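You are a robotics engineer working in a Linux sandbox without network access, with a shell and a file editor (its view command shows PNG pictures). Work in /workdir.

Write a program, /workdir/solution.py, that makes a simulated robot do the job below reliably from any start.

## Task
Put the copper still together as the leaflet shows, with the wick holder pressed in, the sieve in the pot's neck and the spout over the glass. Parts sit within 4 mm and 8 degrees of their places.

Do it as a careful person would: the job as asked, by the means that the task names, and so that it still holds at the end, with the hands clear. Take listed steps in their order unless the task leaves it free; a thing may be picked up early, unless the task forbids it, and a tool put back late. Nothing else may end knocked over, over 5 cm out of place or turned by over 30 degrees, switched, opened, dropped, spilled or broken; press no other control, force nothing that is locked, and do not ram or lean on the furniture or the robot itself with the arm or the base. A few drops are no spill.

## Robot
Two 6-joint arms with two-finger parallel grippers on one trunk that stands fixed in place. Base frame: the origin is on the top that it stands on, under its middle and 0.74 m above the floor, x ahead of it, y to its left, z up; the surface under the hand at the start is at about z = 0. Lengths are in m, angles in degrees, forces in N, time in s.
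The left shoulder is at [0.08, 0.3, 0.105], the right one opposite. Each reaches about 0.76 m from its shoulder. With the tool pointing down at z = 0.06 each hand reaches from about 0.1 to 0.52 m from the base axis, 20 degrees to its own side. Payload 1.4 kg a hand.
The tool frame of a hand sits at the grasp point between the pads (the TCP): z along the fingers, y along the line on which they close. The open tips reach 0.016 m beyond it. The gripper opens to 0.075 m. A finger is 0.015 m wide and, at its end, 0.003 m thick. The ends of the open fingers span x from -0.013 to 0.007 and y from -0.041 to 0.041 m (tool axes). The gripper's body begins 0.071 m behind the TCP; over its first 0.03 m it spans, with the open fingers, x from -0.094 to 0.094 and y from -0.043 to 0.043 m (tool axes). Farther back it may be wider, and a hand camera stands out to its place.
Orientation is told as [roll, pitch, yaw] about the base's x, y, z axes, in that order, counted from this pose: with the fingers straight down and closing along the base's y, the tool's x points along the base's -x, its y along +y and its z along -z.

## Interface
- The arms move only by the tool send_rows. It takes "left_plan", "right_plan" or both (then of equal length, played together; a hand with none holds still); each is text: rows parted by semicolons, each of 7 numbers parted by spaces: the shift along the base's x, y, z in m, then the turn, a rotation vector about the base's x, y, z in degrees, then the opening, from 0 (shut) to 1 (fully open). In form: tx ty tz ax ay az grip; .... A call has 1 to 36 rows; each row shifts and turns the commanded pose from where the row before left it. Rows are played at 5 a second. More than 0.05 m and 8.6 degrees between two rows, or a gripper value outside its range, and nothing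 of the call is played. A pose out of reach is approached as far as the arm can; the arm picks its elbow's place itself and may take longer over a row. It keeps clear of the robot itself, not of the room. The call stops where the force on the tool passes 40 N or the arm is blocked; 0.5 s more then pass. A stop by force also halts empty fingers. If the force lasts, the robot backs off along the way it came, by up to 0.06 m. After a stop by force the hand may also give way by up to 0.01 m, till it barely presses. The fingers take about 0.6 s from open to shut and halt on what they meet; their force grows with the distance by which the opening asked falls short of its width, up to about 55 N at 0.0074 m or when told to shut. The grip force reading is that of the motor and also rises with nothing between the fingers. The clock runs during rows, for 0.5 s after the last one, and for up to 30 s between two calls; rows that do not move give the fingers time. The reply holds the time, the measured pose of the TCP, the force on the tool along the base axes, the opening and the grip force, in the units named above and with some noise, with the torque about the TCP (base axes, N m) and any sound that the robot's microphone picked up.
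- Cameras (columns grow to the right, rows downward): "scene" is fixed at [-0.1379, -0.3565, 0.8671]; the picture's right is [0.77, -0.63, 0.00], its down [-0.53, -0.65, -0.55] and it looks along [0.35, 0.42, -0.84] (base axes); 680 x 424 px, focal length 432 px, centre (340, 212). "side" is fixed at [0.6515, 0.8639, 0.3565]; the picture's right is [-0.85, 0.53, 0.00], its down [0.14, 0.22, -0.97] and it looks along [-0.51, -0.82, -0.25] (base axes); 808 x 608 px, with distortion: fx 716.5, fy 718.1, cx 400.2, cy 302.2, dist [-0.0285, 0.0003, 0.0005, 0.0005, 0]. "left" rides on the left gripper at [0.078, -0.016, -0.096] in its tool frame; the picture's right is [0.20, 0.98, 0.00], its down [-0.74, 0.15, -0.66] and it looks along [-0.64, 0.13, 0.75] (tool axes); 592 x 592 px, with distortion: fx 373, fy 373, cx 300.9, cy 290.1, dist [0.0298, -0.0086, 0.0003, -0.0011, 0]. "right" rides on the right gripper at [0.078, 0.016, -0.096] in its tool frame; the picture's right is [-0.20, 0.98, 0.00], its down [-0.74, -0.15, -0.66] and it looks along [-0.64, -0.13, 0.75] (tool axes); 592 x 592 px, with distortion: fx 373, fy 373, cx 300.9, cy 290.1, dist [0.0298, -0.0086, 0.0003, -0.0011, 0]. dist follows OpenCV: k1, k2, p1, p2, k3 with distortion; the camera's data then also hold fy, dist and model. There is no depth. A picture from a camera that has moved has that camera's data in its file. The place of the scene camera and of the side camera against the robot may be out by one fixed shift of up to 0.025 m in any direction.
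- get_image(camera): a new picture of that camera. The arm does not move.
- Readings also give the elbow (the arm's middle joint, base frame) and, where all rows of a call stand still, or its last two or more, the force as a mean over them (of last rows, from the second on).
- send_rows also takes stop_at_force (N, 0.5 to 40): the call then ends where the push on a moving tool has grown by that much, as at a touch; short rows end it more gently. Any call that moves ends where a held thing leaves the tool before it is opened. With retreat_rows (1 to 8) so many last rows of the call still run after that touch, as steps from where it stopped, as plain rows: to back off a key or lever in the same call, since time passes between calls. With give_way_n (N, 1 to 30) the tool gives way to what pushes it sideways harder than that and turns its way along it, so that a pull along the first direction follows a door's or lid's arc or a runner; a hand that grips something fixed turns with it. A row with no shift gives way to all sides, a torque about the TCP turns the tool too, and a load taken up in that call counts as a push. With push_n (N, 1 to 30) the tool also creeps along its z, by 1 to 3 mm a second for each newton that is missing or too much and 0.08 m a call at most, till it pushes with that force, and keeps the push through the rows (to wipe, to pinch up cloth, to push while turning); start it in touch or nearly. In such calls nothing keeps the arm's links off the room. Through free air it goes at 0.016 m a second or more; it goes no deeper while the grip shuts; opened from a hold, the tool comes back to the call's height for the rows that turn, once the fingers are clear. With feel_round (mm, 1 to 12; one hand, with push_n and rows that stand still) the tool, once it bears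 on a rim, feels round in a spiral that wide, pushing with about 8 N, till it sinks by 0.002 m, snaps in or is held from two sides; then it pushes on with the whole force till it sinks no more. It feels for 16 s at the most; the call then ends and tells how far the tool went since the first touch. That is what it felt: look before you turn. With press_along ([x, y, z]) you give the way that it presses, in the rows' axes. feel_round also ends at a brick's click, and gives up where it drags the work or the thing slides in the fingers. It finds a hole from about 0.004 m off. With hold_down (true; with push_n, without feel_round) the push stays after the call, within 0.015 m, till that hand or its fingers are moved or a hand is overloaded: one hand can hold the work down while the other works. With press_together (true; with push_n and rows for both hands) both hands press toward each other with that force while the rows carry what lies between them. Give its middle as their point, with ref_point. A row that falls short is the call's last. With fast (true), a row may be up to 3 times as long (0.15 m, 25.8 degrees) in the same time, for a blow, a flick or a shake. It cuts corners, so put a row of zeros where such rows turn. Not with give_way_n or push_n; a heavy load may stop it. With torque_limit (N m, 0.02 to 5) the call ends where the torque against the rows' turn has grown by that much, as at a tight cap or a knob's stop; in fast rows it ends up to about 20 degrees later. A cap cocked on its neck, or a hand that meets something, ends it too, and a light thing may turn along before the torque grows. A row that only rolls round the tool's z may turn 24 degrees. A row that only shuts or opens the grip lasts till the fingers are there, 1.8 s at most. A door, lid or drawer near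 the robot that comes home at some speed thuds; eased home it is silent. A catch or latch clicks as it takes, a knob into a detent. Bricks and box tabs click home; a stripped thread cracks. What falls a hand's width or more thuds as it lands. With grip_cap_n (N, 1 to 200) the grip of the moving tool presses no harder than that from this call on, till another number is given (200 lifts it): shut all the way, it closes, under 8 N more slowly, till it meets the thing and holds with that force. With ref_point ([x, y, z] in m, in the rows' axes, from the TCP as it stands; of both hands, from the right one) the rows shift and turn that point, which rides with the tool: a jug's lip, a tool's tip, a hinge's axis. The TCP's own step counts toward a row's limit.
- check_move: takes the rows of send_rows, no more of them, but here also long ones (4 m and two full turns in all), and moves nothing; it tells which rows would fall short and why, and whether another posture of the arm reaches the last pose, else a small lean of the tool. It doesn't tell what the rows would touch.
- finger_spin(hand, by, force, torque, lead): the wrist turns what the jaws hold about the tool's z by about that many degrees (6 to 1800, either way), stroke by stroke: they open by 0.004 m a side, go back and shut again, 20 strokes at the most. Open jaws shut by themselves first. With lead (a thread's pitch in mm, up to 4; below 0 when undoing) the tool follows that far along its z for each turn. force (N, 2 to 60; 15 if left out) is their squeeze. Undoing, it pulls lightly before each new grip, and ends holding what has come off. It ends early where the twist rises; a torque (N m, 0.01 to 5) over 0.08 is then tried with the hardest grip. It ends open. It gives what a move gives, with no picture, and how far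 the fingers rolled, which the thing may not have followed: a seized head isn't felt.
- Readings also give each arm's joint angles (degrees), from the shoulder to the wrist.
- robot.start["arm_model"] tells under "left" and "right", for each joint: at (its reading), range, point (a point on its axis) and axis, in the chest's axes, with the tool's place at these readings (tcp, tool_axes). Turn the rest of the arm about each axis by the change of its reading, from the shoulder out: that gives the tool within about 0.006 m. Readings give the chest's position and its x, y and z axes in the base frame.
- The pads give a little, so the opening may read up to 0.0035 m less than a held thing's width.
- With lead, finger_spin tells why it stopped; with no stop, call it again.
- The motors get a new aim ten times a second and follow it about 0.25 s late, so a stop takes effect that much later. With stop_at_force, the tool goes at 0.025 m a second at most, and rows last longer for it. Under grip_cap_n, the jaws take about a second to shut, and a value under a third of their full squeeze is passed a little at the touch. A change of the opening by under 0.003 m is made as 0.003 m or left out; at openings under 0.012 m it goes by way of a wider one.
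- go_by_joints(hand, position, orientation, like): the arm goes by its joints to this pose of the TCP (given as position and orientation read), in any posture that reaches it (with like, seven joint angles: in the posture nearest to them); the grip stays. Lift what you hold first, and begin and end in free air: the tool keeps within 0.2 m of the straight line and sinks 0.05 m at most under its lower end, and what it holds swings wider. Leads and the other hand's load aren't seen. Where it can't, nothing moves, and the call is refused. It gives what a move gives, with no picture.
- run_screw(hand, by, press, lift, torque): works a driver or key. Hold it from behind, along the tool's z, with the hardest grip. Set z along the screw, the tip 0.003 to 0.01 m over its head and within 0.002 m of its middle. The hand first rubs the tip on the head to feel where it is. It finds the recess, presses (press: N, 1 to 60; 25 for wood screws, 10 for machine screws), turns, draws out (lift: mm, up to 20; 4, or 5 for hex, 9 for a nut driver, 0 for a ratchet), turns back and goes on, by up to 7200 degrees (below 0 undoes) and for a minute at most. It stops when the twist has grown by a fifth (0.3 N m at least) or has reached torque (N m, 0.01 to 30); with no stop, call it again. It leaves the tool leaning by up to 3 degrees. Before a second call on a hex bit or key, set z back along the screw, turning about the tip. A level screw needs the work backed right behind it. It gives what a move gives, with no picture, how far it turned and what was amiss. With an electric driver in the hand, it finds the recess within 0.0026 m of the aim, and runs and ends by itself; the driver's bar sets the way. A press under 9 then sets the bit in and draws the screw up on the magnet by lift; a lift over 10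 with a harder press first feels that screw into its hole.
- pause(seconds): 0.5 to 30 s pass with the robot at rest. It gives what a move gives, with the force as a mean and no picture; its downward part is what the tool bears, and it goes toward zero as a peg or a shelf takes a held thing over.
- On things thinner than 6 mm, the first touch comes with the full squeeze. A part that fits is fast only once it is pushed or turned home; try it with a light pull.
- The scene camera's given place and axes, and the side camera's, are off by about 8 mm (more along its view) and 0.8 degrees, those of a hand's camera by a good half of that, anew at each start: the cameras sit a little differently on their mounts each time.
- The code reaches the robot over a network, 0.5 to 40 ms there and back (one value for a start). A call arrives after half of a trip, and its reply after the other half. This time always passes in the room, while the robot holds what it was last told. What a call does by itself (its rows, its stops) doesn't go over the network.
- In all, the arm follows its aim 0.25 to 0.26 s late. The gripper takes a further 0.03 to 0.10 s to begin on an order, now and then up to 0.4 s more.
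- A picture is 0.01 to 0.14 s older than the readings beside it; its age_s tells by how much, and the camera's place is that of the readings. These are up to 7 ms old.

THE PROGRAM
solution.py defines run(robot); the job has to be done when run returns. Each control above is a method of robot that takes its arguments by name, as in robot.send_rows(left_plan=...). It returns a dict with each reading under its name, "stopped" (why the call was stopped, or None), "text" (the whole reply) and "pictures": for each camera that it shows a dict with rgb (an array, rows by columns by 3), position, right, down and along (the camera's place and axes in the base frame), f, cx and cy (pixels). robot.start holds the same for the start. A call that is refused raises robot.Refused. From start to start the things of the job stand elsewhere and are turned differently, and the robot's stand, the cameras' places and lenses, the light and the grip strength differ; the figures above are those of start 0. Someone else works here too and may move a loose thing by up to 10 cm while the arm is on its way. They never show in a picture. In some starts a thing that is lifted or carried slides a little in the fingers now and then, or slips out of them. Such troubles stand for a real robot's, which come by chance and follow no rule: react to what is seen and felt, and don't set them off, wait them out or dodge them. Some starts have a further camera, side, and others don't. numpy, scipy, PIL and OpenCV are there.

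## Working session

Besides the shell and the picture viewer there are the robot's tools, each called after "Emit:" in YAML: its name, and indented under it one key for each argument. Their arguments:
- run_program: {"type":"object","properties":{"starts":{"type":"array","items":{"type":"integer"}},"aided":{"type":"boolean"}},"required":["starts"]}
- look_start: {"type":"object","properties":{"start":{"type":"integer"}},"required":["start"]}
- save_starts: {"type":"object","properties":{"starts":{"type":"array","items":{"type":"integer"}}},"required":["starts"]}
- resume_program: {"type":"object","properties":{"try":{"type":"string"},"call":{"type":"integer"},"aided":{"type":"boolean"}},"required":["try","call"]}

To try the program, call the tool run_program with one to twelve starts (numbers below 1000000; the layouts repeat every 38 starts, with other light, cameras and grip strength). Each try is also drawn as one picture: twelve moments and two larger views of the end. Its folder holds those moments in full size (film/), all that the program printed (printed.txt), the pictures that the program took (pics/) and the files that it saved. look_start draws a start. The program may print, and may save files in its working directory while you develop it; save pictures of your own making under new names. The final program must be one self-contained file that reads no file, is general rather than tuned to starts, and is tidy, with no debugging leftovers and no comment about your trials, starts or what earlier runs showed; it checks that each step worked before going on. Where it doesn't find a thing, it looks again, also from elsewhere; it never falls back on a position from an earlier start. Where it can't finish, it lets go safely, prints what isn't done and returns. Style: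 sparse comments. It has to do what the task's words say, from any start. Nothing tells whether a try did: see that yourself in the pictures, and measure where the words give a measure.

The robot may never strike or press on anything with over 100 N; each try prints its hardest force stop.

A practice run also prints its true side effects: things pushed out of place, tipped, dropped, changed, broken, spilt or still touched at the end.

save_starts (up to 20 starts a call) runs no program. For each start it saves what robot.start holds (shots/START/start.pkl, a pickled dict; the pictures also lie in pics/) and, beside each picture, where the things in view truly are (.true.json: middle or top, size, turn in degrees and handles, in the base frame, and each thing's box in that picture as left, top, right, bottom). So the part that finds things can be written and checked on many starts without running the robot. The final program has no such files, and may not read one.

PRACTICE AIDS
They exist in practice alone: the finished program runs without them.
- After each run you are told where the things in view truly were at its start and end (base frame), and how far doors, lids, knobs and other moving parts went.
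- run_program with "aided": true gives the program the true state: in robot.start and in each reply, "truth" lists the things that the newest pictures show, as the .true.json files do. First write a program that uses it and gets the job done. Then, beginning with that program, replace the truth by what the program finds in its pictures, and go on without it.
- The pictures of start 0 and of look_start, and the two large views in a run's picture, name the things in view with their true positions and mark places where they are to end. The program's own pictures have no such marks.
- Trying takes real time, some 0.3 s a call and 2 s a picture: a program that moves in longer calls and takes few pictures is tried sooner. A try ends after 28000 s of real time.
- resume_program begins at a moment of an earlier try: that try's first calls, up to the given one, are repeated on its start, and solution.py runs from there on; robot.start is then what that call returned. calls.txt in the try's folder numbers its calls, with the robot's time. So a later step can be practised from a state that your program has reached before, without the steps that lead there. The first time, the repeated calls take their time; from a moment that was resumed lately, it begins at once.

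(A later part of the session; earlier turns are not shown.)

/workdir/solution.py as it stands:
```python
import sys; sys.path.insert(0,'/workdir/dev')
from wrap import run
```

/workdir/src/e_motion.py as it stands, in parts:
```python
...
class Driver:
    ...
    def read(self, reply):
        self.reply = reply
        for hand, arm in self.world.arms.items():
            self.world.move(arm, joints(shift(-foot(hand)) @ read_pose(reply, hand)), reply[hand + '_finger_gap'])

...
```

View /workdir/tmp/a.jpg

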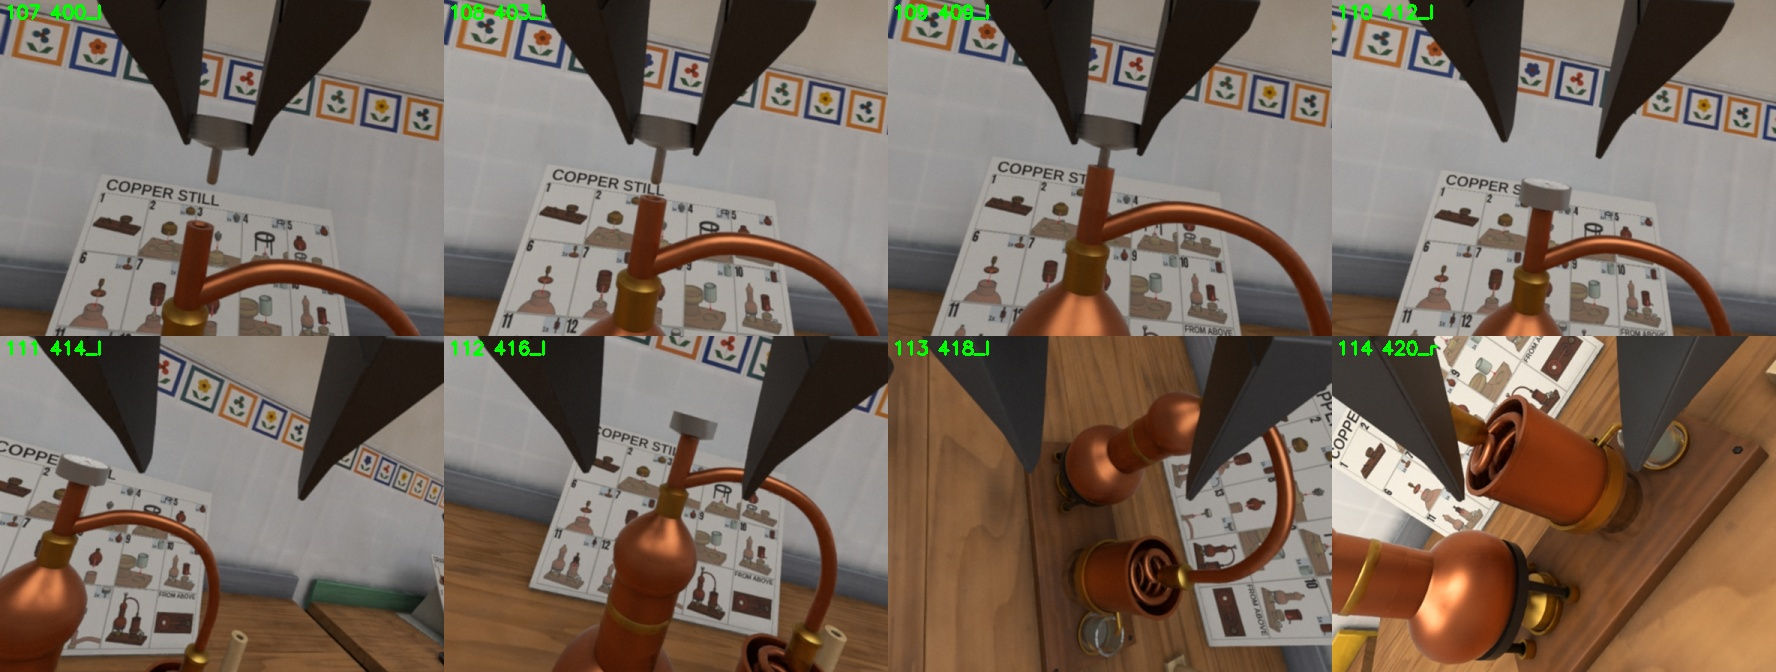

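Emit:
run_program:
  starts: [1012,1013,1014,1015,1016,1017,1018,1019,1020,1021,1022,1023]

```text
start 1012: the program ran to its end; ended at 598 s after 415 calls; force stops 0; side effects: none; picture: runs/052_start1012/film.png
truly, at the start (base frame, m): spirit burner middle [0.135, -0.053, 0.015], turned -105.0 degrees; iron trivet middle [0.136, 0.053, 0.034], turned 96.0 degrees; copper pot middle [0.61, 0.167, 0.045], turned 164.0 degrees; herb sieve middle [0.399, 0.183, 0.019], turned -38.0 degrees; copper column middle [0.192, -0.199, 0.029], turned -27.0 degrees; copper onion dome middle [0.232, 0.274, 0.037], turned 12.0 degrees; small glass middle [0.392, -0.553, 0.02], turned -92.0 degrees; copper cooling pail middle [0.172, -0.423, 0.045], turned 171.0 degrees; copper coil middle [0.442, -0.254, 0.024], turned 174.0 degrees; swan neck pipe middle [0.47, -0.435, 0.077], turned -90.0 degrees; round thermometer middle [0.311, -0.51, 0.01], turned 130.0 degrees; wick holder middle [0.495, -0.265, 0.011], turned 47.0 degrees
truly, at the end (base frame, m): spirit burner middle [0.331, -0.076, 0.035], turned 165.0 degrees; iron trivet middle [0.331, -0.075, 0.054], turned 30.0 degrees; copper pot middle [0.331, -0.076, 0.125], turned 121.0 degrees; herb sieve middle [0.33, -0.077, 0.169], turned -67.0 degrees; copper column middle [0.331, -0.076, 0.187], turned -91.0 degrees; copper onion dome middle [0.331, -0.076, 0.24], turned -18.0 degrees; small glass middle [0.33, -0.27, 0.04], turned -45.0 degrees; copper cooling pail middle [0.331, -0.218, 0.115], turned -88.0 degrees; copper coil middle [0.33, -0.205, 0.135], turned 164.0 degrees; swan neck pipe middle [0.33, -0.141, 0.251], turned -90.0 degrees; round thermometer middle [0.331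, -0.075, 0.316], turned 168.0 degrees; wick holder middle [0.331, -0.076, 0.055], turned 132.0 degrees
the still is put together

start 1013: the program ran to its end; ended at 741 s after 480 calls; force stops 0; side effects: none; picture: runs/052_start1013/film.png
truly, at the start (base frame, m): spirit burner middle [0.453, -0.069, 0.015], turned 88.0 degrees; iron trivet middle [0.172, 0.162, 0.034], turned 17.0 degrees; copper pot middle [0.422, 0.199, 0.045], turned -117.0 degrees; herb sieve middle [0.413, 0.091, 0.019], turned 115.0 degrees; copper column middle [0.227, 0.047, 0.029], turned -79.0 degrees; copper onion dome middle [0.265, 0.396, 0.037], turned 95.0 degrees; small glass middle [0.145, -0.142, 0.02], turned 85.0 degrees; copper cooling pail middle [0.379, -0.443, 0.045], turned 67.0 degrees; copper coil middle [0.198, -0.434, 0.024], turned -118.0 degrees; swan neck pipe middle [0.47, -0.435, 0.077], turned -90.0 degrees; round thermometer middle [0.448, -0.169, 0.016], turned -166.0 degrees; wick holder middle [0.429, -0.562, 0.011], turned -56.0 degrees
truly, at the end (base frame, m): spirit burner middle [0.33, -0.074, 0.035], turned 159.0 degrees; iron trivet middle [0.329, -0.075, 0.054], turned -90.0 degrees; copper pot middle [0.329, -0.076, 0.125], turned -160.0 degrees; herb sieve middle [0.33, -0.076, 0.169], turned 100.0 degrees; copper column middle [0.328, -0.076, 0.187], turned -38.0 degrees; copper onion dome middle [0.328, -0.075, 0.24], turned 66.0 degrees; small glass middle [0.331, -0.271, 0.04], turned -112.0 degrees; copper cooling pail middle [0.33, -0.219, 0.115], turned -90.0 degrees; copper coil middle [0.33, -0.205, 0.135], turned -165.0 degrees; swan neck pipe middle [0.329, -0.14, 0.251], turned -89.0 degrees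; round thermometer middle [0.329, -0.075, 0.316], turned 133.0 degrees; wick holder middle [0.33, -0.074, 0.055], turned -145.0 degrees
the burner has slipped out of the hand
the burner has slipped out of the hand
the still is put together

start 1014: the program ran to its end; ended at 734 s after 475 calls; force stops 0; side effects: none; picture: runs/052_start1014/film.png
truly, at the start (base frame, m): spirit burner middle [0.439, 0.206, 0.015], turned 23.0 degrees; iron trivet middle [0.143, 0.045, 0.034], turned -96.0 degrees; copper pot middle [0.474, 0.314, 0.045], turned -167.0 degrees; herb sieve middle [0.29, 0.225, 0.019], turned -131.0 degrees; copper column middle [0.501, 0.098, 0.029], turned -5.0 degrees; copper onion dome middle [0.291, 0.349, 0.037], turned -16.0 degrees; small glass middle [0.531, -0.305, 0.02], turned 140.0 degrees; copper cooling pail middle [0.459, -0.035, 0.045], turned 88.0 degrees; copper coil middle [0.174, -0.014, 0.024], turned 147.0 degrees; swan neck pipe middle [0.47, -0.285, 0.077], turned -90.0 degrees; round thermometer middle [0.23, -0.279, 0.01], turned -61.0 degrees; wick holder middle [0.425, -0.183, 0.011], turned -170.0 degrees; leaflet middle [0.649, 0.0, 0.133], turned -90.0 degrees
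truly, at the end (base frame, m): spirit burner middle [0.33, 0.075, 0.035], turned -155.0 degrees; iron trivet middle [0.33, 0.075, 0.054], turned -90.0 degrees; copper pot middle [0.33, 0.074, 0.125], turned 149.0 degrees; herb sieve middle [0.33, 0.073, 0.169], turned -176.0 degrees; copper column middle [0.329, 0.075, 0.187], turned 37.0 degrees; copper onion dome middle [0.329, 0.075, 0.24], turned -13.0 degrees; small glass middle [0.331, -0.122, 0.04], turned -129.0 degrees; copper cooling pail middle [0.33, -0.069, 0.115], turned -91.0 degrees; copper coil middle [0.33, -0.055, 0.135], turned -175.0 degrees; swan neck pipe middle [0.329, 0.01, 0.251], turned -89.0 degrees; round thermometer middle [0.329, 0.075, 0.316], turned 169.0 degrees; wick holder middle [0.33, 0.075, 0.055], turned -161.0 degrees
the still is put together

start 1015: the program ran to its end; ended at 565 s after 376 calls; force stops 0; side effects: none; picture: runs/052_start1015/film.png
truly, at the start (base frame, m): spirit burner middle [0.144, 0.077, 0.015], turned 101.0 degrees; iron trivet middle [0.199, 0.381, 0.034], turned 132.0 degrees; copper pot middle [0.44, 0.421, 0.045], turned 104.0 degrees; herb sieve middle [0.49, 0.117, 0.019], turned 66.0 degrees; copper onion dome middle [0.297, 0.25, 0.037], turned 169.0 degrees; small glass middle [0.189, -0.01, 0.02], turned -66.0 degrees; copper cooling pail middle [0.346, -0.244, 0.045], turned -115.0 degrees; copper coil middle [0.478, -0.008, 0.024], turned -156.0 degrees; swan neck pipe middle [0.47, -0.235, 0.077], turned -90.0 degrees; round thermometer middle [0.148, -0.141, 0.016], turned -116.0 degrees; wick holder middle [0.361, -0.36, 0.011], turned -15.0 degrees; leaflet middle [0.649, 0.05, 0.133], turned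 -90.0 degrees
truly, at the end (base frame, m): spirit burner middle [0.33, 0.126, 0.035], turned 102.0 degrees; iron trivet middle [0.33, 0.125, 0.054], turned 150.0 degrees; copper pot middle [0.329, 0.124, 0.125], turned 60.0 degrees; herb sieve middle [0.329, 0.124, 0.169], turned 82.0 degrees; copper column middle [0.329, 0.124, 0.187], turned 90.0 degrees; copper onion dome middle [0.329, 0.123, 0.24], turned -158.0 degrees; small glass middle [0.331, -0.07, 0.04], turned -52.0 degrees; copper cooling pail middle [0.33, -0.018, 0.115], turned -91.0 degrees; copper coil middle [0.33, -0.006, 0.135], turned 103.0 degrees; swan neck pipe middle [0.33, 0.058, 0.251], turned -90.0 degrees; round thermometer middle [0.329, 0.123, 0.316], turned -71.0 degrees; wick holder middle [0.33, 0.126, 0.055], turned 179.0 degrees
the still is put together

start 1016: the program ran to its end; ended at 858 s after 501 calls; force stops 0; side effects: none; picture: runs/052_start1016/film.png
truly, at the start (base frame, m): spirit burner middle [0.494, 0.139, 0.015], turned 70.0 degrees; iron trivet middle [0.289, 0.287, 0.034], turned 75.0 degrees; copper pot middle [0.576, 0.264, 0.045], turned -83.0 degrees; herb sieve middle [0.102, 0.065, 0.019], turned -41.0 degrees; copper column middle [0.254, 0.41, 0.029], turned -70.0 degrees; copper onion dome middle [0.39, 0.151, 0.037], turned 47.0 degrees; small glass middle [0.34, -0.475, 0.02], turned -5.0 degrees; copper cooling pail middle [0.341, -0.3, 0.045], turned -81.0 degrees; copper coil middle [0.181, -0.491, 0.024], turned 158.0 degrees; swan neck pipe middle [0.47, -0.335, 0.077], turned -90.0 degrees; round thermometer middle [0.478, -0.137, 0.016], turned 89.0 degrees; wick holder middle [0.432, -0.275, 0.011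], turned -94.0 degrees; leaflet middle [0.649, -0.05, 0.133], turned -90.0 degrees
truly, at the end (base frame, m): spirit burner middle [0.331, 0.025, 0.035], turned 39.0 degrees; iron trivet middle [0.33, 0.024, 0.054], turned 30.0 degrees; copper pot middle [0.329, 0.024, 0.125], turned -127.0 degrees; herb sieve middle [0.329, 0.024, 0.169], turned -26.0 degrees; copper column middle [0.329, 0.024, 0.187], turned -83.0 degrees; copper onion dome middle [0.329, 0.025, 0.24], turned 28.0 degrees; small glass middle [0.33, -0.17, 0.04], turned 40.0 degrees; copper cooling pail middle [0.33, -0.118, 0.115], turned -91.0 degrees; copper coil middle [0.33, -0.105, 0.135], turned 106.0 degrees; swan neck pipe middle [0.329, -0.04, 0.251], turned -89.0 degrees; round thermometer middle [0.328, 0.025, 0.316], turned 89.0 degrees; wick holder middle [0.331, 0.025, 0.055], turned 139.0 degrees
the left arm was stopped: out of reach
the right arm was stopped: out of reach
no free way for the right arm
no free way for the right arm
no free way for the right arm
no free way for the right arm
no free way for the right arm
no free way for the right arm
no free way for the right arm
no free way for the right arm
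no free way for the right arm
no free way for the right arm
no free way for the right arm
no free way for the right arm
no free way for the right arm
no free way for the right arm
no free way for the right arm
no free way for the right arm
no free way for the right arm
no free way for the right arm
no free way for the right arm
no free way for the right arm
no free way for the right arm
no free way for the right arm
no free way for the right arm
no free way for the right arm
no free way for the right arm
no free way for the right arm
no free way for the right arm
no free way for the right arm
no free way for the right arm
no free way for the right arm
no free way for the right arm
no free way for the right arm
no free way for the right arm
no free way for the right arm
no free way for the right arm
no free way for the right arm
no free way for the right arm
no free way for the right arm
no free way for the right arm
no free way for the right arm
no free way for the right arm
no free way for the right arm
no free way for the right arm
no free way for the right arm
no free way for the right arm
no free way for the right arm
no free way for the right arm
no free way for the right arm
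no free way for the right arm
no free way for the right arm
the right arm was stopped: out of reach
the left arm was stopped: out of reach
no free way for the right arm
the right arm was stopped: out of reach
the still is put together

start 1017: the program ran to its end; ended at 649 s after 428 calls; force stops 0; side effects: none; picture: runs/052_start1017/film.png
truly, at the start (base frame, m): spirit burner middle [0.412, 0.306, 0.015], turned 7.0 degrees; iron trivet middle [0.169, 0.174, 0.034], turned -115.0 degrees; copper pot middle [0.482, 0.19, 0.045], turned -172.0 degrees; herb sieve middle [0.169, -0.003, 0.019], turned -139.0 degrees; copper column middle [0.442, -0.221, 0.029], turned 165.0 degrees; copper onion dome middle [0.351, 0.113, 0.037], turned 13.0 degrees; small glass middle [0.216, -0.475, 0.02], turned 159.0 degrees; copper cooling pail middle [0.336, -0.432, 0.045], turned 109.0 degrees; copper coil middle [0.208, -0.305, 0.024], turned -96.0 degrees; swan neck pipe middle [0.47, -0.435, 0.077], turned -90.0 degrees; round thermometer middle [0.482, -0.308, 0.016], turned -93.0 degrees; wick holder middle [0.391, -0.326, 0.011], turned 30.0 degrees; leaflet middle [0.631, -0.17, 0.133], turned -91.0 degrees
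truly, at the end (base frame, m): spirit burner middle [0.331, -0.075, 0.035], turned -52.0 degrees; iron trivet middle [0.33, -0.075, 0.054], turned 150.0 degrees; copper pot middle [0.33, -0.075, 0.125], turned 144.0 degrees; herb sieve middle [0.331, -0.075, 0.169], turned -171.0 degrees; copper column middle [0.33, -0.076, 0.187], turned 125.0 degrees; copper onion dome middle [0.33, -0.075, 0.24], turned 12.0 degrees; small glass middle [0.33, -0.27, 0.04], turned -126.0 degrees; copper cooling pail middle [0.331, -0.218, 0.115], turned -89.0 degrees; copper coil middle [0.331, -0.205, 0.135], turned -179.0 degrees; swan neck pipe middle [0.331, -0.14, 0.251], turned -89.0 degrees; round thermometer middle [0.33, -0.075, 0.316], turned 8.0 degrees; wick holder middle [0.331, -0.075, 0.055], turned 146.0 degrees
the still is put together

start 1018: the program ran to its end; ended at 602 s after 412 calls; force stops 0; side effects: none; picture: runs/052_start1018/film.png
truly, at the start (base frame, m): spirit burner middle [0.248, 0.225, 0.015], turned 41.0 degrees; iron trivet middle [0.206, 0.066, 0.034], turned 163.0 degrees; copper pot middle [0.559, 0.399, 0.045], turned -1.0 degrees; herb sieve middle [0.335, 0.338, 0.019], turned -1.0 degrees; copper column middle [0.471, 0.006, 0.029], turned 12.0 degrees; copper onion dome middle [0.509, 0.526, 0.037], turned -107.0 degrees; small glass middle [0.092, -0.155, 0.02], turned 89.0 degrees; copper cooling pail middle [0.385, -0.192, 0.045], turned 116.0 degrees; copper coil middle [0.197, -0.119, 0.024], turned 31.0 degrees; swan neck pipe middle [0.47, -0.235, 0.077], turned -90.0 degrees; round thermometer middle [0.235, -0.031, 0.016], turned -67.0 degrees; wick holder middle [0.438, 0.11, 0.011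], turned -167.0 degrees; leaflet middle [0.648, 0.025, 0.133], turned -90.0 degrees
truly, at the end (base frame, m): spirit burner middle [0.331, 0.124, 0.035], turned 34.0 degrees; iron trivet middle [0.329, 0.125, 0.054], turned 150.0 degrees; copper pot middle [0.329, 0.125, 0.125], turned -46.0 degrees; herb sieve middle [0.329, 0.126, 0.169], turned -32.0 degrees; copper column middle [0.328, 0.125, 0.187], turned 47.0 degrees; copper onion dome middle [0.328, 0.125, 0.24], turned -166.0 degrees; small glass middle [0.33, -0.071, 0.04], turned 0.0 degrees; copper cooling pail middle [0.329, -0.019, 0.115], turned -93.0 degrees; copper coil middle [0.33, -0.005, 0.135], turned -153.0 degrees; swan neck pipe middle [0.329, 0.06, 0.251], turned -89.0 degrees; round thermometer middle [0.328, 0.125, 0.316], turned -113.0 degrees; wick holder middle [0.331, 0.124, 0.055], turned 146.0 degrees
the still is put together

start 1019: the program ran to its end; ended at 688 s after 437 calls; force stops 0; side effects: none; picture: runs/052_start1019/film.png
truly, at the start (base frame, m): spirit burner middle [0.187, 0.042, 0.015], turned -100.0 degrees; iron trivet middle [0.191, 0.264, 0.034], turned 19.0 degrees; copper pot middle [0.517, 0.29, 0.045], turned 102.0 degrees; herb sieve middle [0.415, 0.167, 0.019], turned 57.0 degrees; copper column middle [0.403, 0.324, 0.029], turned -102.0 degrees; copper onion dome middle [0.39, 0.473, 0.037], turned 52.0 degrees; small glass middle [0.467, -0.117, 0.02], turned 55.0 degrees; copper cooling pail middle [0.352, -0.389, 0.045], turned -49.0 degrees; copper coil middle [0.141, -0.463, 0.024], turned 160.0 degrees; swan neck pipe middle [0.47, -0.335, 0.077], turned -90.0 degrees; round thermometer middle [0.411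, -0.198, 0.016], turned 107.0 degrees; wick holder middle [0.315, -0.486, 0.011], turned 88.0 degrees; leaflet middle [0.624, -0.123, 0.133], turned -93.0 degrees
truly, at the end (base frame, m): spirit burner middle [0.331, 0.026, 0.035], turned 127.0 degrees; iron trivet middle [0.329, 0.025, 0.054], turned -90.0 degrees; copper pot middle [0.329, 0.025, 0.125], turned 56.0 degrees; herb sieve middle [0.329, 0.024, 0.169], turned 39.0 degrees; copper column middle [0.328, 0.025, 0.187], turned -83.0 degrees; copper onion dome middle [0.328, 0.024, 0.24], turned -20.0 degrees; small glass middle [0.329, -0.171, 0.04], turned 54.0 degrees; copper cooling pail middle [0.33, -0.118, 0.115], turned -93.0 degrees; copper coil middle [0.33, -0.105, 0.135], turned 94.0 degrees; swan neck pipe middle [0.329, -0.04, 0.251], turned -89.0 degrees; round thermometer middle [0.328, 0.025, 0.316], turned 105.0 degrees; wick holder middle [0.331, 0.026, 0.055], turned -153.0 degrees; leaflet middle [0.624, -0.123, 0.133], turned -93.0 degrees
the thermometer has slipped out of the hand
the still is put together

start 1020: the program ran to its end; ended at 710 s after 461 calls; force stops 0; side effects: none; picture: runs/052_start1020/film.png
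truly, at the start (base frame, m): spirit burner middle [0.262, 0.168, 0.015], turned 89.0 degrees; iron trivet middle [0.201, 0.036, 0.034], turned 109.0 degrees; copper pot middle [0.575, 0.305, 0.045], turned -6.0 degrees; herb sieve middle [0.432, 0.294, 0.019], turned 130.0 degrees; copper column middle [0.45, 0.031, 0.029], turned 169.0 degrees; copper onion dome middle [0.435, 0.15, 0.037], turned 22.0 degrees; small glass middle [0.308, -0.545, 0.02], turned 154.0 degrees; copper cooling pail middle [0.487, -0.138, 0.045], turned 94.0 degrees; copper coil middle [0.16, -0.154, 0.024], turned -63.0 degrees; swan neck pipe middle [0.47, -0.335, 0.077], turned -90.0 degrees; round thermometer middle [0.337, -0.288, 0.016], turned -49.0 degrees; wick holder middle [0.29, -0.229, 0.011], turned -169.0 degrees; leaflet middle [0.649, -0.05, 0.133], turned -90.0 degrees
truly, at the end (base frame, m): spirit burner middle [0.33, 0.025, 0.035], turned -167.0 degrees; iron trivet middle [0.33, 0.025, 0.054], turned 150.0 degrees; copper pot middle [0.329, 0.025, 0.125], turned -63.0 degrees; herb sieve middle [0.328, 0.024, 0.169], turned 87.0 degrees; copper column middle [0.329, 0.025, 0.187], turned -91.0 degrees; copper onion dome middle [0.329, 0.025, 0.24], turned -5.0 degrees; small glass middle [0.33, -0.171, 0.04], turned -133.0 degrees; copper cooling pail middle [0.331, -0.118, 0.115], turned -90.0 degrees; copper coil middle [0.331, -0.105, 0.135], turned 173.0 degrees; swan neck pipe middle [0.33, -0.04, 0.251], turned -89.0 degrees; round thermometer middle [0.328, 0.025, 0.316], turned -49.0 degrees; wick holder middle [0.33, 0.025, 0.055], turned 128.0 degrees
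the left arm was stopped: out of reach
the wick has slipped out of the hand
the still is put together

start 1021: the program ran to its end; ended at 647 s after 441 calls; force stops 0; side effects: none; picture: runs/052_start1021/film.png
truly, at the start (base frame, m): spirit burner middle [0.164, 0.249, 0.015], turned -106.0 degrees; iron trivet middle [0.382, 0.184, 0.034], turned -123.0 degrees; copper pot middle [0.463, 0.382, 0.045], turned -111.0 degrees; herb sieve middle [0.508, -0.049, 0.019], turned 8.0 degrees; copper column middle [0.458, -0.111, 0.029], turned 88.0 degrees; copper onion dome middle [0.184, 0.125, 0.037], turned -29.0 degrees; small glass middle [0.482, 0.019, 0.02], turned 121.0 degrees; copper cooling pail middle [0.376, -0.324, 0.045], turned 78.0 degrees; copper coil middle [0.104, -0.17, 0.024], turned 60.0 degrees; swan neck pipe middle [0.47, -0.335, 0.077], turned -90.0 degrees; round thermometer middle [0.531, -0.323, 0.016], turned 33.0 degrees; wick holder middle [0.225, -0.512, 0.011], turned 39.0 degrees; leaflet middle [0.649, -0.05, 0.133], turned -90.0 degrees
truly, at the end (base frame, m): spirit burner middle [0.331, 0.025, 0.035], turned -47.0 degrees; iron trivet middle [0.33, 0.025, 0.054], turned 150.0 degrees; copper pot middle [0.329, 0.025, 0.125], turned -173.0 degrees; herb sieve middle [0.329, 0.026, 0.169], turned -8.0 degrees; copper column middle [0.33, 0.024, 0.187], turned 100.0 degrees; copper onion dome middle [0.329, 0.025, 0.24], turned 29.0 degrees; small glass middle [0.33, -0.171, 0.04], turned 108.0 degrees; copper cooling pail middle [0.33, -0.119, 0.115], turned -91.0 degrees; copper coil middle [0.33, -0.106, 0.135], turned 102.0 degrees; swan neck pipe middle [0.33, -0.04, 0.251],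 turned -90.0 degrees; round thermometer middle [0.329, 0.025, 0.316], turned 64.0 degrees
the still is put together

start 1022: the program ran to its end; ended at 770 s after 485 calls; force stops 0; side effects: none; picture: runs/052_start1022/film.png
truly, at the start (base frame, m): spirit burner middle [0.217, 0.044, 0.015], turned 64.0 degrees; iron trivet middle [0.151, 0.16, 0.034], turned -20.0 degrees; copper pot middle [0.377, 0.315, 0.045], turned 99.0 degrees; herb sieve middle [0.195, -0.231, 0.019], turned -36.0 degrees; copper column middle [0.444, 0.031, 0.029], turned 113.0 degrees; copper onion dome middle [0.359, 0.067, 0.037], turned 173.0 degrees; small glass middle [0.451, -0.183, 0.02], turned -54.0 degrees; copper cooling pail middle [0.578, -0.448, 0.045], turned -129.0 degrees; copper coil middle [0.439, -0.56, 0.024], turned -2.0 degrees; swan neck pipe middle [0.47, -0.435, 0.077], turned -90.0 degrees; round thermometer middle [0.074, -0.457, 0.016], turned -100.0 degrees; wick holder middle [0.441, -0.249, 0.011], turned -92.0 degrees; leaflet middle [0.622, -0.067, 0.133], turned -91.0 degrees
truly, at the end (base frame, m): spirit burner middle [0.331, -0.075, 0.035], turned 45.0 degrees; iron trivet middle [0.33, -0.075, 0.054], turned -90.0 degrees; copper pot middle [0.33, -0.076, 0.125], turned 38.0 degrees; herb sieve middle [0.331, -0.076, 0.169], turned 9.0 degrees; copper column middle [0.33, -0.076, 0.187], turned 144.0 degrees; copper onion dome middle [0.33, -0.076, 0.24], turned -138.0 degrees; small glass middle [0.33, -0.271, 0.04], turned -55.0 degrees; copper cooling pail middle [0.331, -0.218, 0.115], turned -85.0 degrees; copper coil middle [0.33, -0.205, 0.135], turned 85.0 degrees; swan neck pipe middle [0.33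, -0.141, 0.251], turned -90.0 degrees; round thermometer middle [0.33, -0.076, 0.316], turned -32.0 degrees; wick holder middle [0.331, -0.075, 0.055], turned 32.0 degrees
the right arm was stopped: out of reach
the still is put together

start 1023: the program ran to its end; ended at 1105 s after 666 calls; force stops 0; side effects: none; picture: runs/052_start1023/film.png
truly, at the start (base frame, m): spirit burner middle [0.177, 0.02, 0.015], turned 35.0 degrees; iron trivet middle [0.145, 0.143, 0.034], turned 151.0 degrees; copper pot middle [0.453, 0.057, 0.045], turned 118.0 degrees; herb sieve middle [0.22, -0.204, 0.019], turned -118.0 degrees; copper column middle [0.306, -0.016, 0.029], turned -144.0 degrees; copper onion dome middle [0.133, -0.116, 0.037], turned -66.0 degrees; small glass middle [0.46, -0.251, 0.02], turned -121.0 degrees; copper cooling pail middle [0.349, -0.559, 0.045], turned -58.0 degrees; copper coil middle [0.219, -0.488, 0.024], turned -176.0 degrees; swan neck pipe middle [0.47, -0.535, 0.077], turned -90.0 degrees; round thermometer middle [0.367, -0.446, 0.016], turned 27.0 degrees; wick holder middle [0.503, -0.335, 0.011], turned -176.0 degrees; leaflet middle [0.649, -0.25, 0.133], turned -90.0 degrees
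truly, at the end (base frame, m): spirit burner middle [0.331, -0.175, 0.035], turned 124.0 degrees; iron trivet middle [0.33, -0.175, 0.054], turned 150.0 degrees; copper pot middle [0.33, -0.176, 0.125], turned 75.0 degrees; herb sieve middle [0.33, -0.176, 0.169], turned 178.0 degrees; copper column middle [0.33, -0.176, 0.187], turned -90.0 degrees; copper onion dome middle [0.331, -0.176, 0.24], turned -71.0 degrees; small glass middle [0.33, -0.37, 0.04], turned -172.0 degrees; copper cooling pail middle [0.33, -0.319, 0.115], turned -91.0 degrees; copper coil middle [0.33, -0.306, 0.135], turned 112.0 degrees; swan neck pipe middle [0.33, -0.241, 0.251], turned -90.0 degrees; round thermometer middle [0.331, -0.175, 0.316], turned -73.0 degrees; wick holder middle [0.331, -0.175, 0.055], turned -18.0 degrees; leaflet middle [0.649, -0.25, 0.133], turned -90.0 degrees
the wick does not go in
the wick has slipped out of the hand
the glass has slipped out of the hand
the glass lies elsewhere
the glass lies elsewhere
the glass does not look as expected
the glass does not look as expected
the glass lies elsewhere
the glass does not look as expected
the glass does not look as expected
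the thermometer has slipped out of the hand
the still is put together
```

```bash
cd /workdir; sed -n 1,30p solution.py; sed -n 2505,2520p solution.py | cut -c1-140; tail -4 solution.py | cut -c1-140; python3 - <<'E'
import ast
t=ast.parse(open('solution.py').read())
for n in ast.walk(t):
    if isinstance(n,(ast.FunctionDef,ast.ClassDef)) and ast.get_docstring(n):
        d=ast.get_docstring(n)
        if any(w in d.lower() for w in ('start','trial','run ','earlier','tried','debug')): print(n.name,':',d)
E
```

```text
"""Puts the copper still together with two arms and their hand cameras."""
import base64
import zlib
from collections import Counter, namedtuple
from functools import cache, cached_property
from itertools import takewhile

import cv2
import numpy as np
from scipy.sparse.csgraph import dijkstra
from scipy.spatial import ConvexHull, cKDTree
from scipy.spatial.transform import Rotation

MM, DEG = 1e-3, np.pi / 180
UP = np.array([0.0, 0.0, 1.0])
FAR = 0.05


class Trouble(Exception):
    """A step did not go as planned."""


class Moved(Trouble):
    """A thing is not where the plan had it."""


class Lost(Exception):
    """The job cannot be finished."""


        todo = [name for name in PARTS if name not in self.done]
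        print(f'not in place: {", ".join(todo)}' if todo else 'the still is put together')


def run(robot):
    Job(robot).work()


# ---------------------------------------------------------------- the net's weights

WEIGHTS = '''
eAEEwQWAVNUCANDX0z3bnSxL5yL3zltKQQFRUUFFQcQAUbDlC0iJEqKk0gIiSggiSM6bpTuXBTbYjumu1/+cI5tug7Uf4ODdTX8Cy1Y1HLCbgjn8XqAwXQVw8jlg+vQU
GKbOgEWHp4LfZj0Avi8OgfnNt4Hw2jFwoTcPdEtQOLp/GrxS8Ao4FrgCzn2SAS9tV8LDt+8Bn74dnHjuPH15troy2/QXPS2WQZ/831p7ELtEfzvLVuk4YnAcf4unN4/9
li7cd9wxyVJIr7ya6tj2NO64UtHGPNn3DLz25l7mo0tf0L9etTg2X0s6RvTfQZcPeYd5f/V2ZsCshXZk1QrAb1wNRr/8O7hwvwqMO7MFzKzdBOJf/gYK9u8Fwf9mgZmF
Y8GQ6/+BEuo78O0LW8AHwTVg9Tc/Actb34G3M38A/9T3AOsXzgK//H0P3DyyBNjGHQYWzefA0O8v8FrhLfCNagYgb60BrzCjwaLzfwBVrh2MnbQTFLy3C3Rs/wdc+fkH
MOz9/cBy/R/wYPUuUHP2V9Dn4wNg9crbYM3IjrPgOZVj1c9a2pTfvdL24m/2zj/zKyf+7wB9rfmgvWnrWvuGV1+nZ+610V8vfIo5lZmgf38eqez73s/0nQVEZduMwsph
/nBlZeXm+2vXr19/X+bDWx+HN+7fWt8b5nE6fhSl4fjS0a1hXBwfZWl7MFB33vjoxp1bV0UWr12PX7/39r39TKW86Gd8nL6zdydMeL9X5P1RW+98f+3W/Qerguc3N5Ib
2ze3eqnM8mKUF0m0NtoZx8WoU/DBaKCv/fGl62+993ae9K5dOfzh2y/9YHP/4WHvYO3u8HDv5fW373eT9dvDQXtzT3zy7q/e/OWHtyUf/+rS+Pr2nQdrR3wQdu9Fg93j
twY/6g7Tnf1otD0cyP8Pz8FZBA==
'''
spread : For runs of the given lengths: the run of each element and the fraction along it.
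ramp : Postures from start to end, one for each row, that speed up and slow down.
restore : Goes back to an earlier state, changed by a step.
```

```bash
cd /workdir; mkdir -p keep; cp solution.py keep/v1.py; cp -r src keep/src_v1; cat src/e_motion.py; sed -n '/^# -* paths/,/^# -* places to look/p' src/d_world.py
```

```text
from d_world import *


# ---------------------------------------------------------------- moving

REST = DEG * np.array([0, 10, 70, 60, 0, 0])
BAND, STILL = DEG * np.array([0.25, 0.55, 0.5, 0.5, 0.45, 0.4]), 0.08 * DEG


class Friction:
    """How far each joint's aim has to lead it: a sag, and a dead band in the sense of its travel."""

    def __init__(self):
        self.terms = np.c_[0 * BAND, BAND]
        self.cov = np.tile(np.diag([0.3 * DEG, 0.12 * DEG]) ** 2, (6, 1, 1))

    def lead(self, sense):
        return self.terms[:, 0] + self.terms[:, 1] * sense

    def reload(self, sag=None):
        """A load was taken up, or put down again."""
        self.cov[1:5, 0, 0] += (0.5 * DEG) ** 2
        if sag is not None:
            self.terms[:, 0] = sag

    def learn(self, lead, step, distance):
        self.cov += np.diag([0.5 * DEG, 0.06 * DEG]) ** 2 * (distance + 0.006)
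        h = np.c_[np.ones(6), np.sign(step)]
        spread = (self.cov @ h[..., None])[..., 0]
        gain = spread / (dot(spread, h) + (0.25 * DEG) ** 2)[:, None] * (abs(step) > STILL)[:, None]
        self.terms += gain * (lead - self.lead(np.sign(step)))[:, None]
        self.cov -= gain[:, :, None] * spread[:, None]


def ramp(start, end, pace):
    """Postures from start to end, one for each row, that speed up and slow down."""
    fine = links(np.linspace(start, end, 11))[-1]
    step = offset(fine[:-1], fine[1:])
    effort = 10 * max(norm(step[:, :3]).max() / 0.042, norm(step[:, 3:]).max() / (7.5 * DEG)) / pace
    rising = np.arange(int(np.ceil(effort + 1.34))) + 0.5
    speed = np.minimum(np.minimum(rising, rising[::-1]), 1.5)
    return start + np.cumsum(speed)[:, None] / speed.sum() * (end - start)


class Driver:
    """Sends rows to the robot and keeps the world's arms up to date."""

    def __init__(self, robot, world):
        self.robot, self.world, self.rng = robot, world, np.random.default_rng(0)
        self.aim = {hand: read_pose(robot.start, hand) for hand in SIDE}
        self.opening = dict.fromkeys(SIDE, 1.0)
        self.friction = {hand: Friction() for hand in SIDE}
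        self.read(robot.start)

    def read(self, reply):
        self.reply = reply
        for hand, arm in self.world.arms.items():
            self.world.move(arm, joints(shift(-foot(hand)) @ read_pose(reply, hand)), reply[hand + '_finger_gap'])

    def force(self, arm):
        return np.array(self.reply[arm.hand + '_contact_force'])

    def aimed(self, arm):
        return joints(shift(-foot(arm.hand)) @ self.aim[arm.hand])

    def play(self, arm, postures, gap=None, **options):
        """Plays one row for each posture. Returns why the arm stopped, or None."""
        hand = arm.hand
        if gap is not None:
            self.opening[hand] = float(np.clip(gap / FULL, 0, 1))
        aims = np.r_[[self.aim[hand]], shift(foot(hand)) @ links(np.array(postures))[-1]]
        steps = offset(aims[:-1], aims[1:]) / [1, 1, 1, DEG, DEG, DEG]
        pieces = 1 + np.maximum(norm(steps[:, :3]) / 0.049, norm(steps[:, 3:]) / 8.5).astype(int)
        steps = np.repeat(steps / pieces[:, None], pieces, 0)
        for first in range(0, len(steps), 36):
            rows = [' '.join(f'{v:.6f}' for v in (*step, self.opening[hand])) for step in steps[first:first + 36]]
            try:
                reply = self.robot.send_rows(**{hand + '_plan': ';'.join(rows)}, **options)
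            except self.robot.Refused as refusal:
                self.aim[hand] = aims[0] if first == 0 else read_pose(self.reply, hand)
                return f'refused: {refusal}'
            self.read(reply)
            stopped = reply['stopped'] or ('out of reach' if 'out of reach' in reply['text'] else None)
            if stopped:
                self.aim[hand] = read_pose(reply, hand)
                return stopped
        self.aim[hand] = aims[-1]
        return None

    def glide(self, arm, postures, pace=1.0, free=True, **options):
        """Takes the joints through the postures, allowing for their friction, and learns about it if nothing is touched."""
        friction, origin = self.friction[arm.hand], arm.q
        rows, start, lead = [], origin, self.aimed(arm) - origin
        for end in postures:
            step = end - start
            lead = np.where(abs(step) > STILL, friction.lead(np.sign(step)), lead)
            rows += list(np.clip(ramp(start, end, pace) + lead, *LIMITS))
            start = end
        stopped = self.play(arm, rows, **options)
        if stopped:
            raise Trouble(f'the {arm.hand} arm was stopped: {stopped}')
        if free:
            friction.learn(rows[-1] - arm.q, step, travel(arm.q, origin))

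    def go(self, arm, goal, gap=None):
        path = route(self.world, arm, goal, max(arm.gap, gap or 0), self.rng)
        if path is None and gap and gap < arm.gap - 3 * MM:
            self.grip(arm, gap)
            path = route(self.world, arm, goal, gap, self.rng)
        if path is None:
            raise Trouble(f'no free way for the {arm.hand} arm')
        self.glide(arm, path, 0.6 if arm.load else 0.9, gap=gap)

    def reach(self, arm, T, pace=0.3, **options):
        """Moves the tool in a straight line."""
        step = offset(arm.tool(), T)
        postures = arm.solve(nudge(arm.tool(), np.linspace(0, 1, int(norm(step[:3]) / 0.05) + 2)[1:, None] * step))
        if room(postures).min() < -DEG:
            raise Trouble(f"the place is out of the {arm.hand} arm's reach")
        self.glide(arm, postures, pace, **options)

    def settle(self, arm, T, points, tolerance):
        """Brings these points of the tool close to where T has them."""
        for k in range(7):
            self.reach(arm, T, 0.12)
            if norm((apply(arm.tool(), points) - apply(T, points)) * [1, 1, 0.6]).max() < tolerance * (1 + k / 8):
                return

    def sink(self, arm, T, left, pace=0.05):
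        """Lets the tool down to T, and aims lower while only friction keeps it short. left() is the way still to go."""
        idle = self.force(arm)[2]
        for extra in np.arange(4) * 3 * MM:
            before = left()
            self.reach(arm, shift(-extra * UP) @ T, pace, free=False)
            if left() < 1.5 * MM or self.force(arm)[2] > idle + 6 or (extra and before - left() < 0.8 * MM):
                return

    def grip(self, arm, gap, **options):
        for _ in range(3):
            if not (stopped := self.play(arm, [self.aimed(arm)] * 3, gap, **options)):
                return
        raise Trouble(f'the {arm.hand} hand was stopped: {stopped}')
# ---------------------------------------------------------------- paths

LEVER = np.array([0.45, 0.45, 0.35, 0.25, 0.2, 0.12])


def travel(a, b):
    return norm((a - b) * LEVER)


def grow(arm, ends, passable, rounds, rng):
    """Grows a tree of postures from either end till they meet. Returns the postures between the ends, or None."""
    nodes, parents, sides = ends, np.array([-1, -1]), np.array([0, 1])
    for k in range(2 * rounds):
        mine, others, count = np.flatnonzero(sides == k % 2), np.flatnonzero(sides != k % 2), 48
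        near, far = nodes[rng.choice(mine, count)], nodes[rng.choice(others, count)]
        wander = near + rng.uniform(0, 1, (count, 1)) ** 2 * (far - near) + rng.normal(0, 0.35, near.shape)
        moved = rng.normal(0, 1, (count, 6)) * [0.04, 0.04, 0.04, 0, 0, 0.4] + [0, 0, 0.04, 0, 0, 0]
        aims = np.where(rng.random((count, 1)) < 0.5, wander, arm.solve(nudge(arm.tool(near), moved)))
        origin = mine[travel(aims[:, None], nodes[mine]).argmin(1)]
        share = np.minimum(rng.uniform(0.02, 0.14, count) / (travel(aims, nodes[origin]) + 1e-9), 1)
        aims = nodes[origin] + share[:, None] * (aims - nodes[origin])
        ok = passable(nodes[origin], aims)
        new = len(nodes) + np.arange(ok.sum())
        nodes, parents, sides = np.r_[nodes, aims[ok]], np.r_[parents, origin[ok]], np.r_[sides, 0 * new + k % 2]
        if not len(new):
            continue
        length = travel(nodes[new, None], nodes[others]) * rng.uniform(1, 1.3, (len(new), len(others)))
        order = np.argsort(length.min(1))[:8]
        pairs = np.c_[new[order], others[length.argmin(1)[order]]]
        for pair in pairs[passable(*nodes[pairs.T])][:1]:
            chains = [[i] for i in pair]
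            for chain in chains:
                while parents[chain[-1]] > 1:
                    chain.append(parents[chain[-1]])
            return nodes[chains[0] + chains[1]]
    return None


def route(world, arm, goal, gap, rng):
    """Postures that lead to the goal with as wide a berth as can be had, or None. A load stays low and over the table."""
    load = (arm.load, world.poses[arm.load]) if arm.load else None
    ends = np.array([arm.q, goal])
    at_ends, room_at_ends, low_at_ends = world.clearances(arm, ends, gap, load=load), room(ends), arm.height(ends)
    carried = arm.tool(ends) @ load[1] if load else None
    if at_ends[1, 0] < min(at_ends[0, 0], -3 * MM):
        return None

    def free(q):
        away = slope * travel(q[:, None], ends)
        ok = room(q) > min(room_at_ends.min() - 0.01, 0.03)
        ok &= arm.height(q) > np.minimum((low_at_ends - 5 * MM + 2 * away).min(1), cruise)
        if load:
            T = arm.tool(q) @ load[1]
            ok &= (tilt(T) < tilt(carried).max() + 0.6 * licence) & (T[:, 2, 3] < carried[:, 2, 3].max() + 0.1 * licence)
            ok &= world.on_table(T[:, :3, 3], 0.03 * (licence - 1)) | (away.min(1) < 0.05 * slope * licence)
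        if ok.any():
            least = np.minimum((at_ends - 2 * MM + away[ok, :, None]).min(1), berth)
            ok[ok] = (world.clearances(arm, q[ok], gap, load=load) > least).all(1)
        return ok

    def passable(a, b):
        run, u = spread(travel(a, b) / 0.01)
        u += 0.5 / np.bincount(run)[run]
        ok = np.ones(len(a), bool)
        for first in (0, 2, 1, 3):
            some = np.flatnonzero(ok[run] & (np.arange(len(run)) % 4 == first))
            if len(some):
                ok[run[some[~free(a[run[some]] + (b - a)[run[some]] * u[some, None])]]] = False
        return ok

    for berth, slope, licence, rounds in ((0.035, 0.15, 1, 6), (0.025, 0.12, 1, 10), (0.018, 0.08, 2, 15), (0.012, 0.05, 3, 25),
                                          (0.008, 0.03, 9, 50)):
        cruise = 0 if len(world.poses) == len(SHAPES) and (load or berth < 0.02) else world.cruise()
        if passable(ends[:1], ends[1:])[0]:
            return [goal]
        between = grow(arm, ends, passable, rounds, rng)
        if between is not None:
            nodes = np.r_[ends, between]
            i, j = np.triu_indices(len(nodes), 1)
            cost = np.zeros((len(nodes),) * 2)
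            cost[i, j] = (travel(nodes[i], nodes[j]) + 0.05) * passable(nodes[i], nodes[j])
            before, path = dijkstra(cost, directed=False, indices=1, return_predecessors=True)[1], [0]
            while path[-1] > -1 and path[-1] != 1:
                path.append(before[path[-1]])
            if path[-1] == 1:
                return list(nodes[path[1:]])
    return None


# ---------------------------------------------------------------- places to look from
```

```bash
cd /workdir; cat dev/wrap.py; printf "import sys; sys.path.insert(0,'/workdir/dev')\nfrom wrap import run\n" > solution.py
```

```text
"""Development only: runs the job with a log, snapshots and errors against the truth."""
import os; os.environ.setdefault('OPENBLAS_NUM_THREADS','1')
from truth import *
import still,pickle,time,traceback,functools,resource,glob,builtins
cv2.setNumThreads(1)
np.set_printoptions(precision=1,suppress=True,linewidth=250)
LOG=[None]
def log(*a):
    LOG[0]=LOG[0] or open('log.txt','a')
    builtins.print(*a,file=LOG[0],flush=True)
def say(*a): log('!!',*a)
still.print=say
class Spy:
    def __init__(s,robot): s.r=robot; s.start=robot.start; s.Refused=robot.Refused; s.n=0; s.pics=0; s.truth=robot.start.get('truth'); s.t=0; s.known={}
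    def __getattr__(s,k):
        f=getattr(s.r,k)
        def call(**kw):
            s.n+=1; r=f(**kw)
            if k=='get_image': s.pics+=1; s.truth=r.get('truth'); s.shot=r['pictures'][kw['camera']]; s.known.update({NAMES[t['name']]:t for t in s.truth or [] if t['name'] in NAMES})
            else:
                s.t=r.get('t',s.t)
                for h in SIDE:
                    if h+'_plan' in kw:
                        with open('trace.txt','a') as fo: builtins.print(s.n,h[0],kw[h+'_plan'].count(';')+1,'cmd',np.array([x.split() for x in kw[h+'_plan'].split(';')],float)[:,:6].sum(0)*[1e3,1e3,1e3,1,1,1],'at',np.array(r[h+'_position'])*1e3,np.array(r[h+'_orientation']),'F',np.array(r[h+'_contact_force']),'gap %.1f'%(r[h+'_finger_gap']*1e3),file=fo)
                if r.get('stopped'): log('   STOP',r['stopped'])
                if 'out of reach' in r['text']: log('   REACH',[l for l in r['text'].split('\n') if 'reach' in l][0][:300],[(np.array(r[h+'_joint angles'])).round().tolist() for h in SIDE])
                extra=[l for l in r['text'].split('\n') if 'sound' in l or 'heard' in l]
                if extra: log('   SOUND',extra)
            return r
        return call
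def mid(n): return np.array([{'pail':.013,'pipe':.065}.get(n,0),0,(SHAPES[n].high[2])/2])
def errors(w,truth,names):
    out=[]
    for t in truth or []:
        n=NAMES.get(t['name'])
        if n in names and n in w.poses and n!='leaflet':
            T=w.where(n); out.append('%s%s/%.1f(%.1f)'%(n[:4],(1e3*(apply(T,mid(n))-t['centre'])).round(1),tilt(T)/DEG,t['tilt']))
    return ' '.join(out)
class Logged(Job):
    focus=None
    def __getstate__(s): return {k:v for k,v in s.__dict__.items() if k not in('robot','reply')}
    def look(s,arm,*a,**k):
        w=s.world; before=pickle.dumps(w); t=time.process_time(); known=set(w.poses)
        super().look(arm,*a,**k); m=s.matches; r=s.robot
        os.makedirs('looks',exist_ok=True)
        pickle.dump(dict(before=before,after=pickle.dumps(w),hand=arm.hand,done=list(s.done),truth=r.truth,call=r.n,shot={k:v for k,v in r.shot.items() if k!='rgb'}),open('looks/%03d.pkl'%r.pics,'wb'))
        names=[s.focus,SEATS[s.focus][0]] if s.focus else list(set(w.poses)-known)
        log('  pic',r.pics,'c%d'%r.n,arm.hand[0],'%.1fs'%(time.process_time()-t),' '.join('%s:%.2f/%d'%(n[:4],m[n].score,m[n].area) for n in m if n in names or (m[n].score<.5 and m[n].area>100)),'|',errors(w,r.truth,names))
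        return m
    def advance(s,name,*a):
        s.focus=name; os.makedirs('snaps',exist_ok=True); pickle.dump(s,open('snaps/%04d_%s.pkl'%(s.robot.n,name),'wb'))
        log('ADVANCE',name,'call',s.robot.n,'t %.0f'%s.robot.t,'cpu %.0f'%time.process_time()); return super().advance(name,*a)
def traced(name):
    f=getattr(Job,name)
    def g(s,*a,**k):
        log(' ',name,*[x if isinstance(x,str) else x.hand if isinstance(x,Arm) else '' for x in a]); return f(s,*a,**k)
    setattr(Logged,name,g)
_forget=World.forget
def forgot(w,name):
    log('  FORGET',name); _forget(w,name)
World.forget=forgot
_knocked=Sight.pushed
def knocked(s,name,old,d):
    f=_knocked(s,name,old,d)
    if f: log('  KNOCKED',name,'%.2f -> %.2f'%(old.score,f.match.score),1e3*offset(s.world.where(name),f.pose)[:3])
    return f
Sight.pushed=knocked
for n in('try_seat','seek_spout','pick','lay','insert','release','inspect','press','drop'):
    if hasattr(Job,n): traced(n)
_plan=still.next_move
def planned(world,name,*a):
    t=time.process_time(); m=_plan(world,name,*a)
    if m is None: return m
    log('  plan',m.name,m.arm.hand,'w %.0f gap %.0f d %.0f'%(m.width*1e3,m.gap*1e3,m.depth*1e3),'lay' if m.lay_by else 'seat','lean',None if m.take is None else round(180-tilt(m.take)/DEG),round(180-tilt(m.leave)/DEG),'%.1fs'%(time.process_time()-t)); return m
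still.next_move=planned
def finish(job):
    w=job.world; pickle.dump(job,open('end.pkl','wb'))
    print('t %.0f calls %d pics %d cpu %.0f MB %d'%(job.robot.t,job.robot.n,job.robot.pics,time.process_time(),resource.getrusage(0).ru_maxrss/1e3),'todo',[n for n in PARTS if n not in job.done][:3])
def align(w,tr):
    n=[k for k in tr if k in w.poses and k!='leaflet']; A=np.array([apply(w.where(k),mid(k)) for k in n]); B=np.array([tr[k]['centre'] for k in n])
    R=Rotation.align_vectors((B-B.mean(0))*[1,1,0],(A-A.mean(0))*[1,1,0])[0]; E=R.apply(A-A.mean(0))-(B-B.mean(0))
    return ' '.join('%s %.0f/%.0f'%(k[:4],1e3*norm(e),tilt(w.where(k))/DEG-tr[k]['tilt']) for k,e in zip(n,E) if norm(e)>.0025 or abs(tilt(w.where(k))/DEG-tr[k]['tilt'])>5)
def survey(robot):
    spy=Spy(robot); job=Logged(spy)
    try:
        for arm in job.world.arms.values(): job.glide(arm,[DEG*np.array([0,15,70,70,0,0]),REST])
        job.find(FIXTURES,list(SHAPES))
    except Exception: log(traceback.format_exc()); print(traceback.format_exc()[-300:])
    print('off:',align(job.world,spy.known),'weak',{k:round(v,2) for k,v in job.world.proof.items() if v<.55}); finish(job)
def run(robot,snap=None):
    spy=Spy(robot)
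    if snap:
        job=pickle.load(open(snap,'rb')); job.robot=spy; job.reply=robot.start
    else: job=Logged(spy)
    try: job.work()
    except Exception: log(traceback.format_exc()); print(traceback.format_exc()[-400:])
    finish(job)
```

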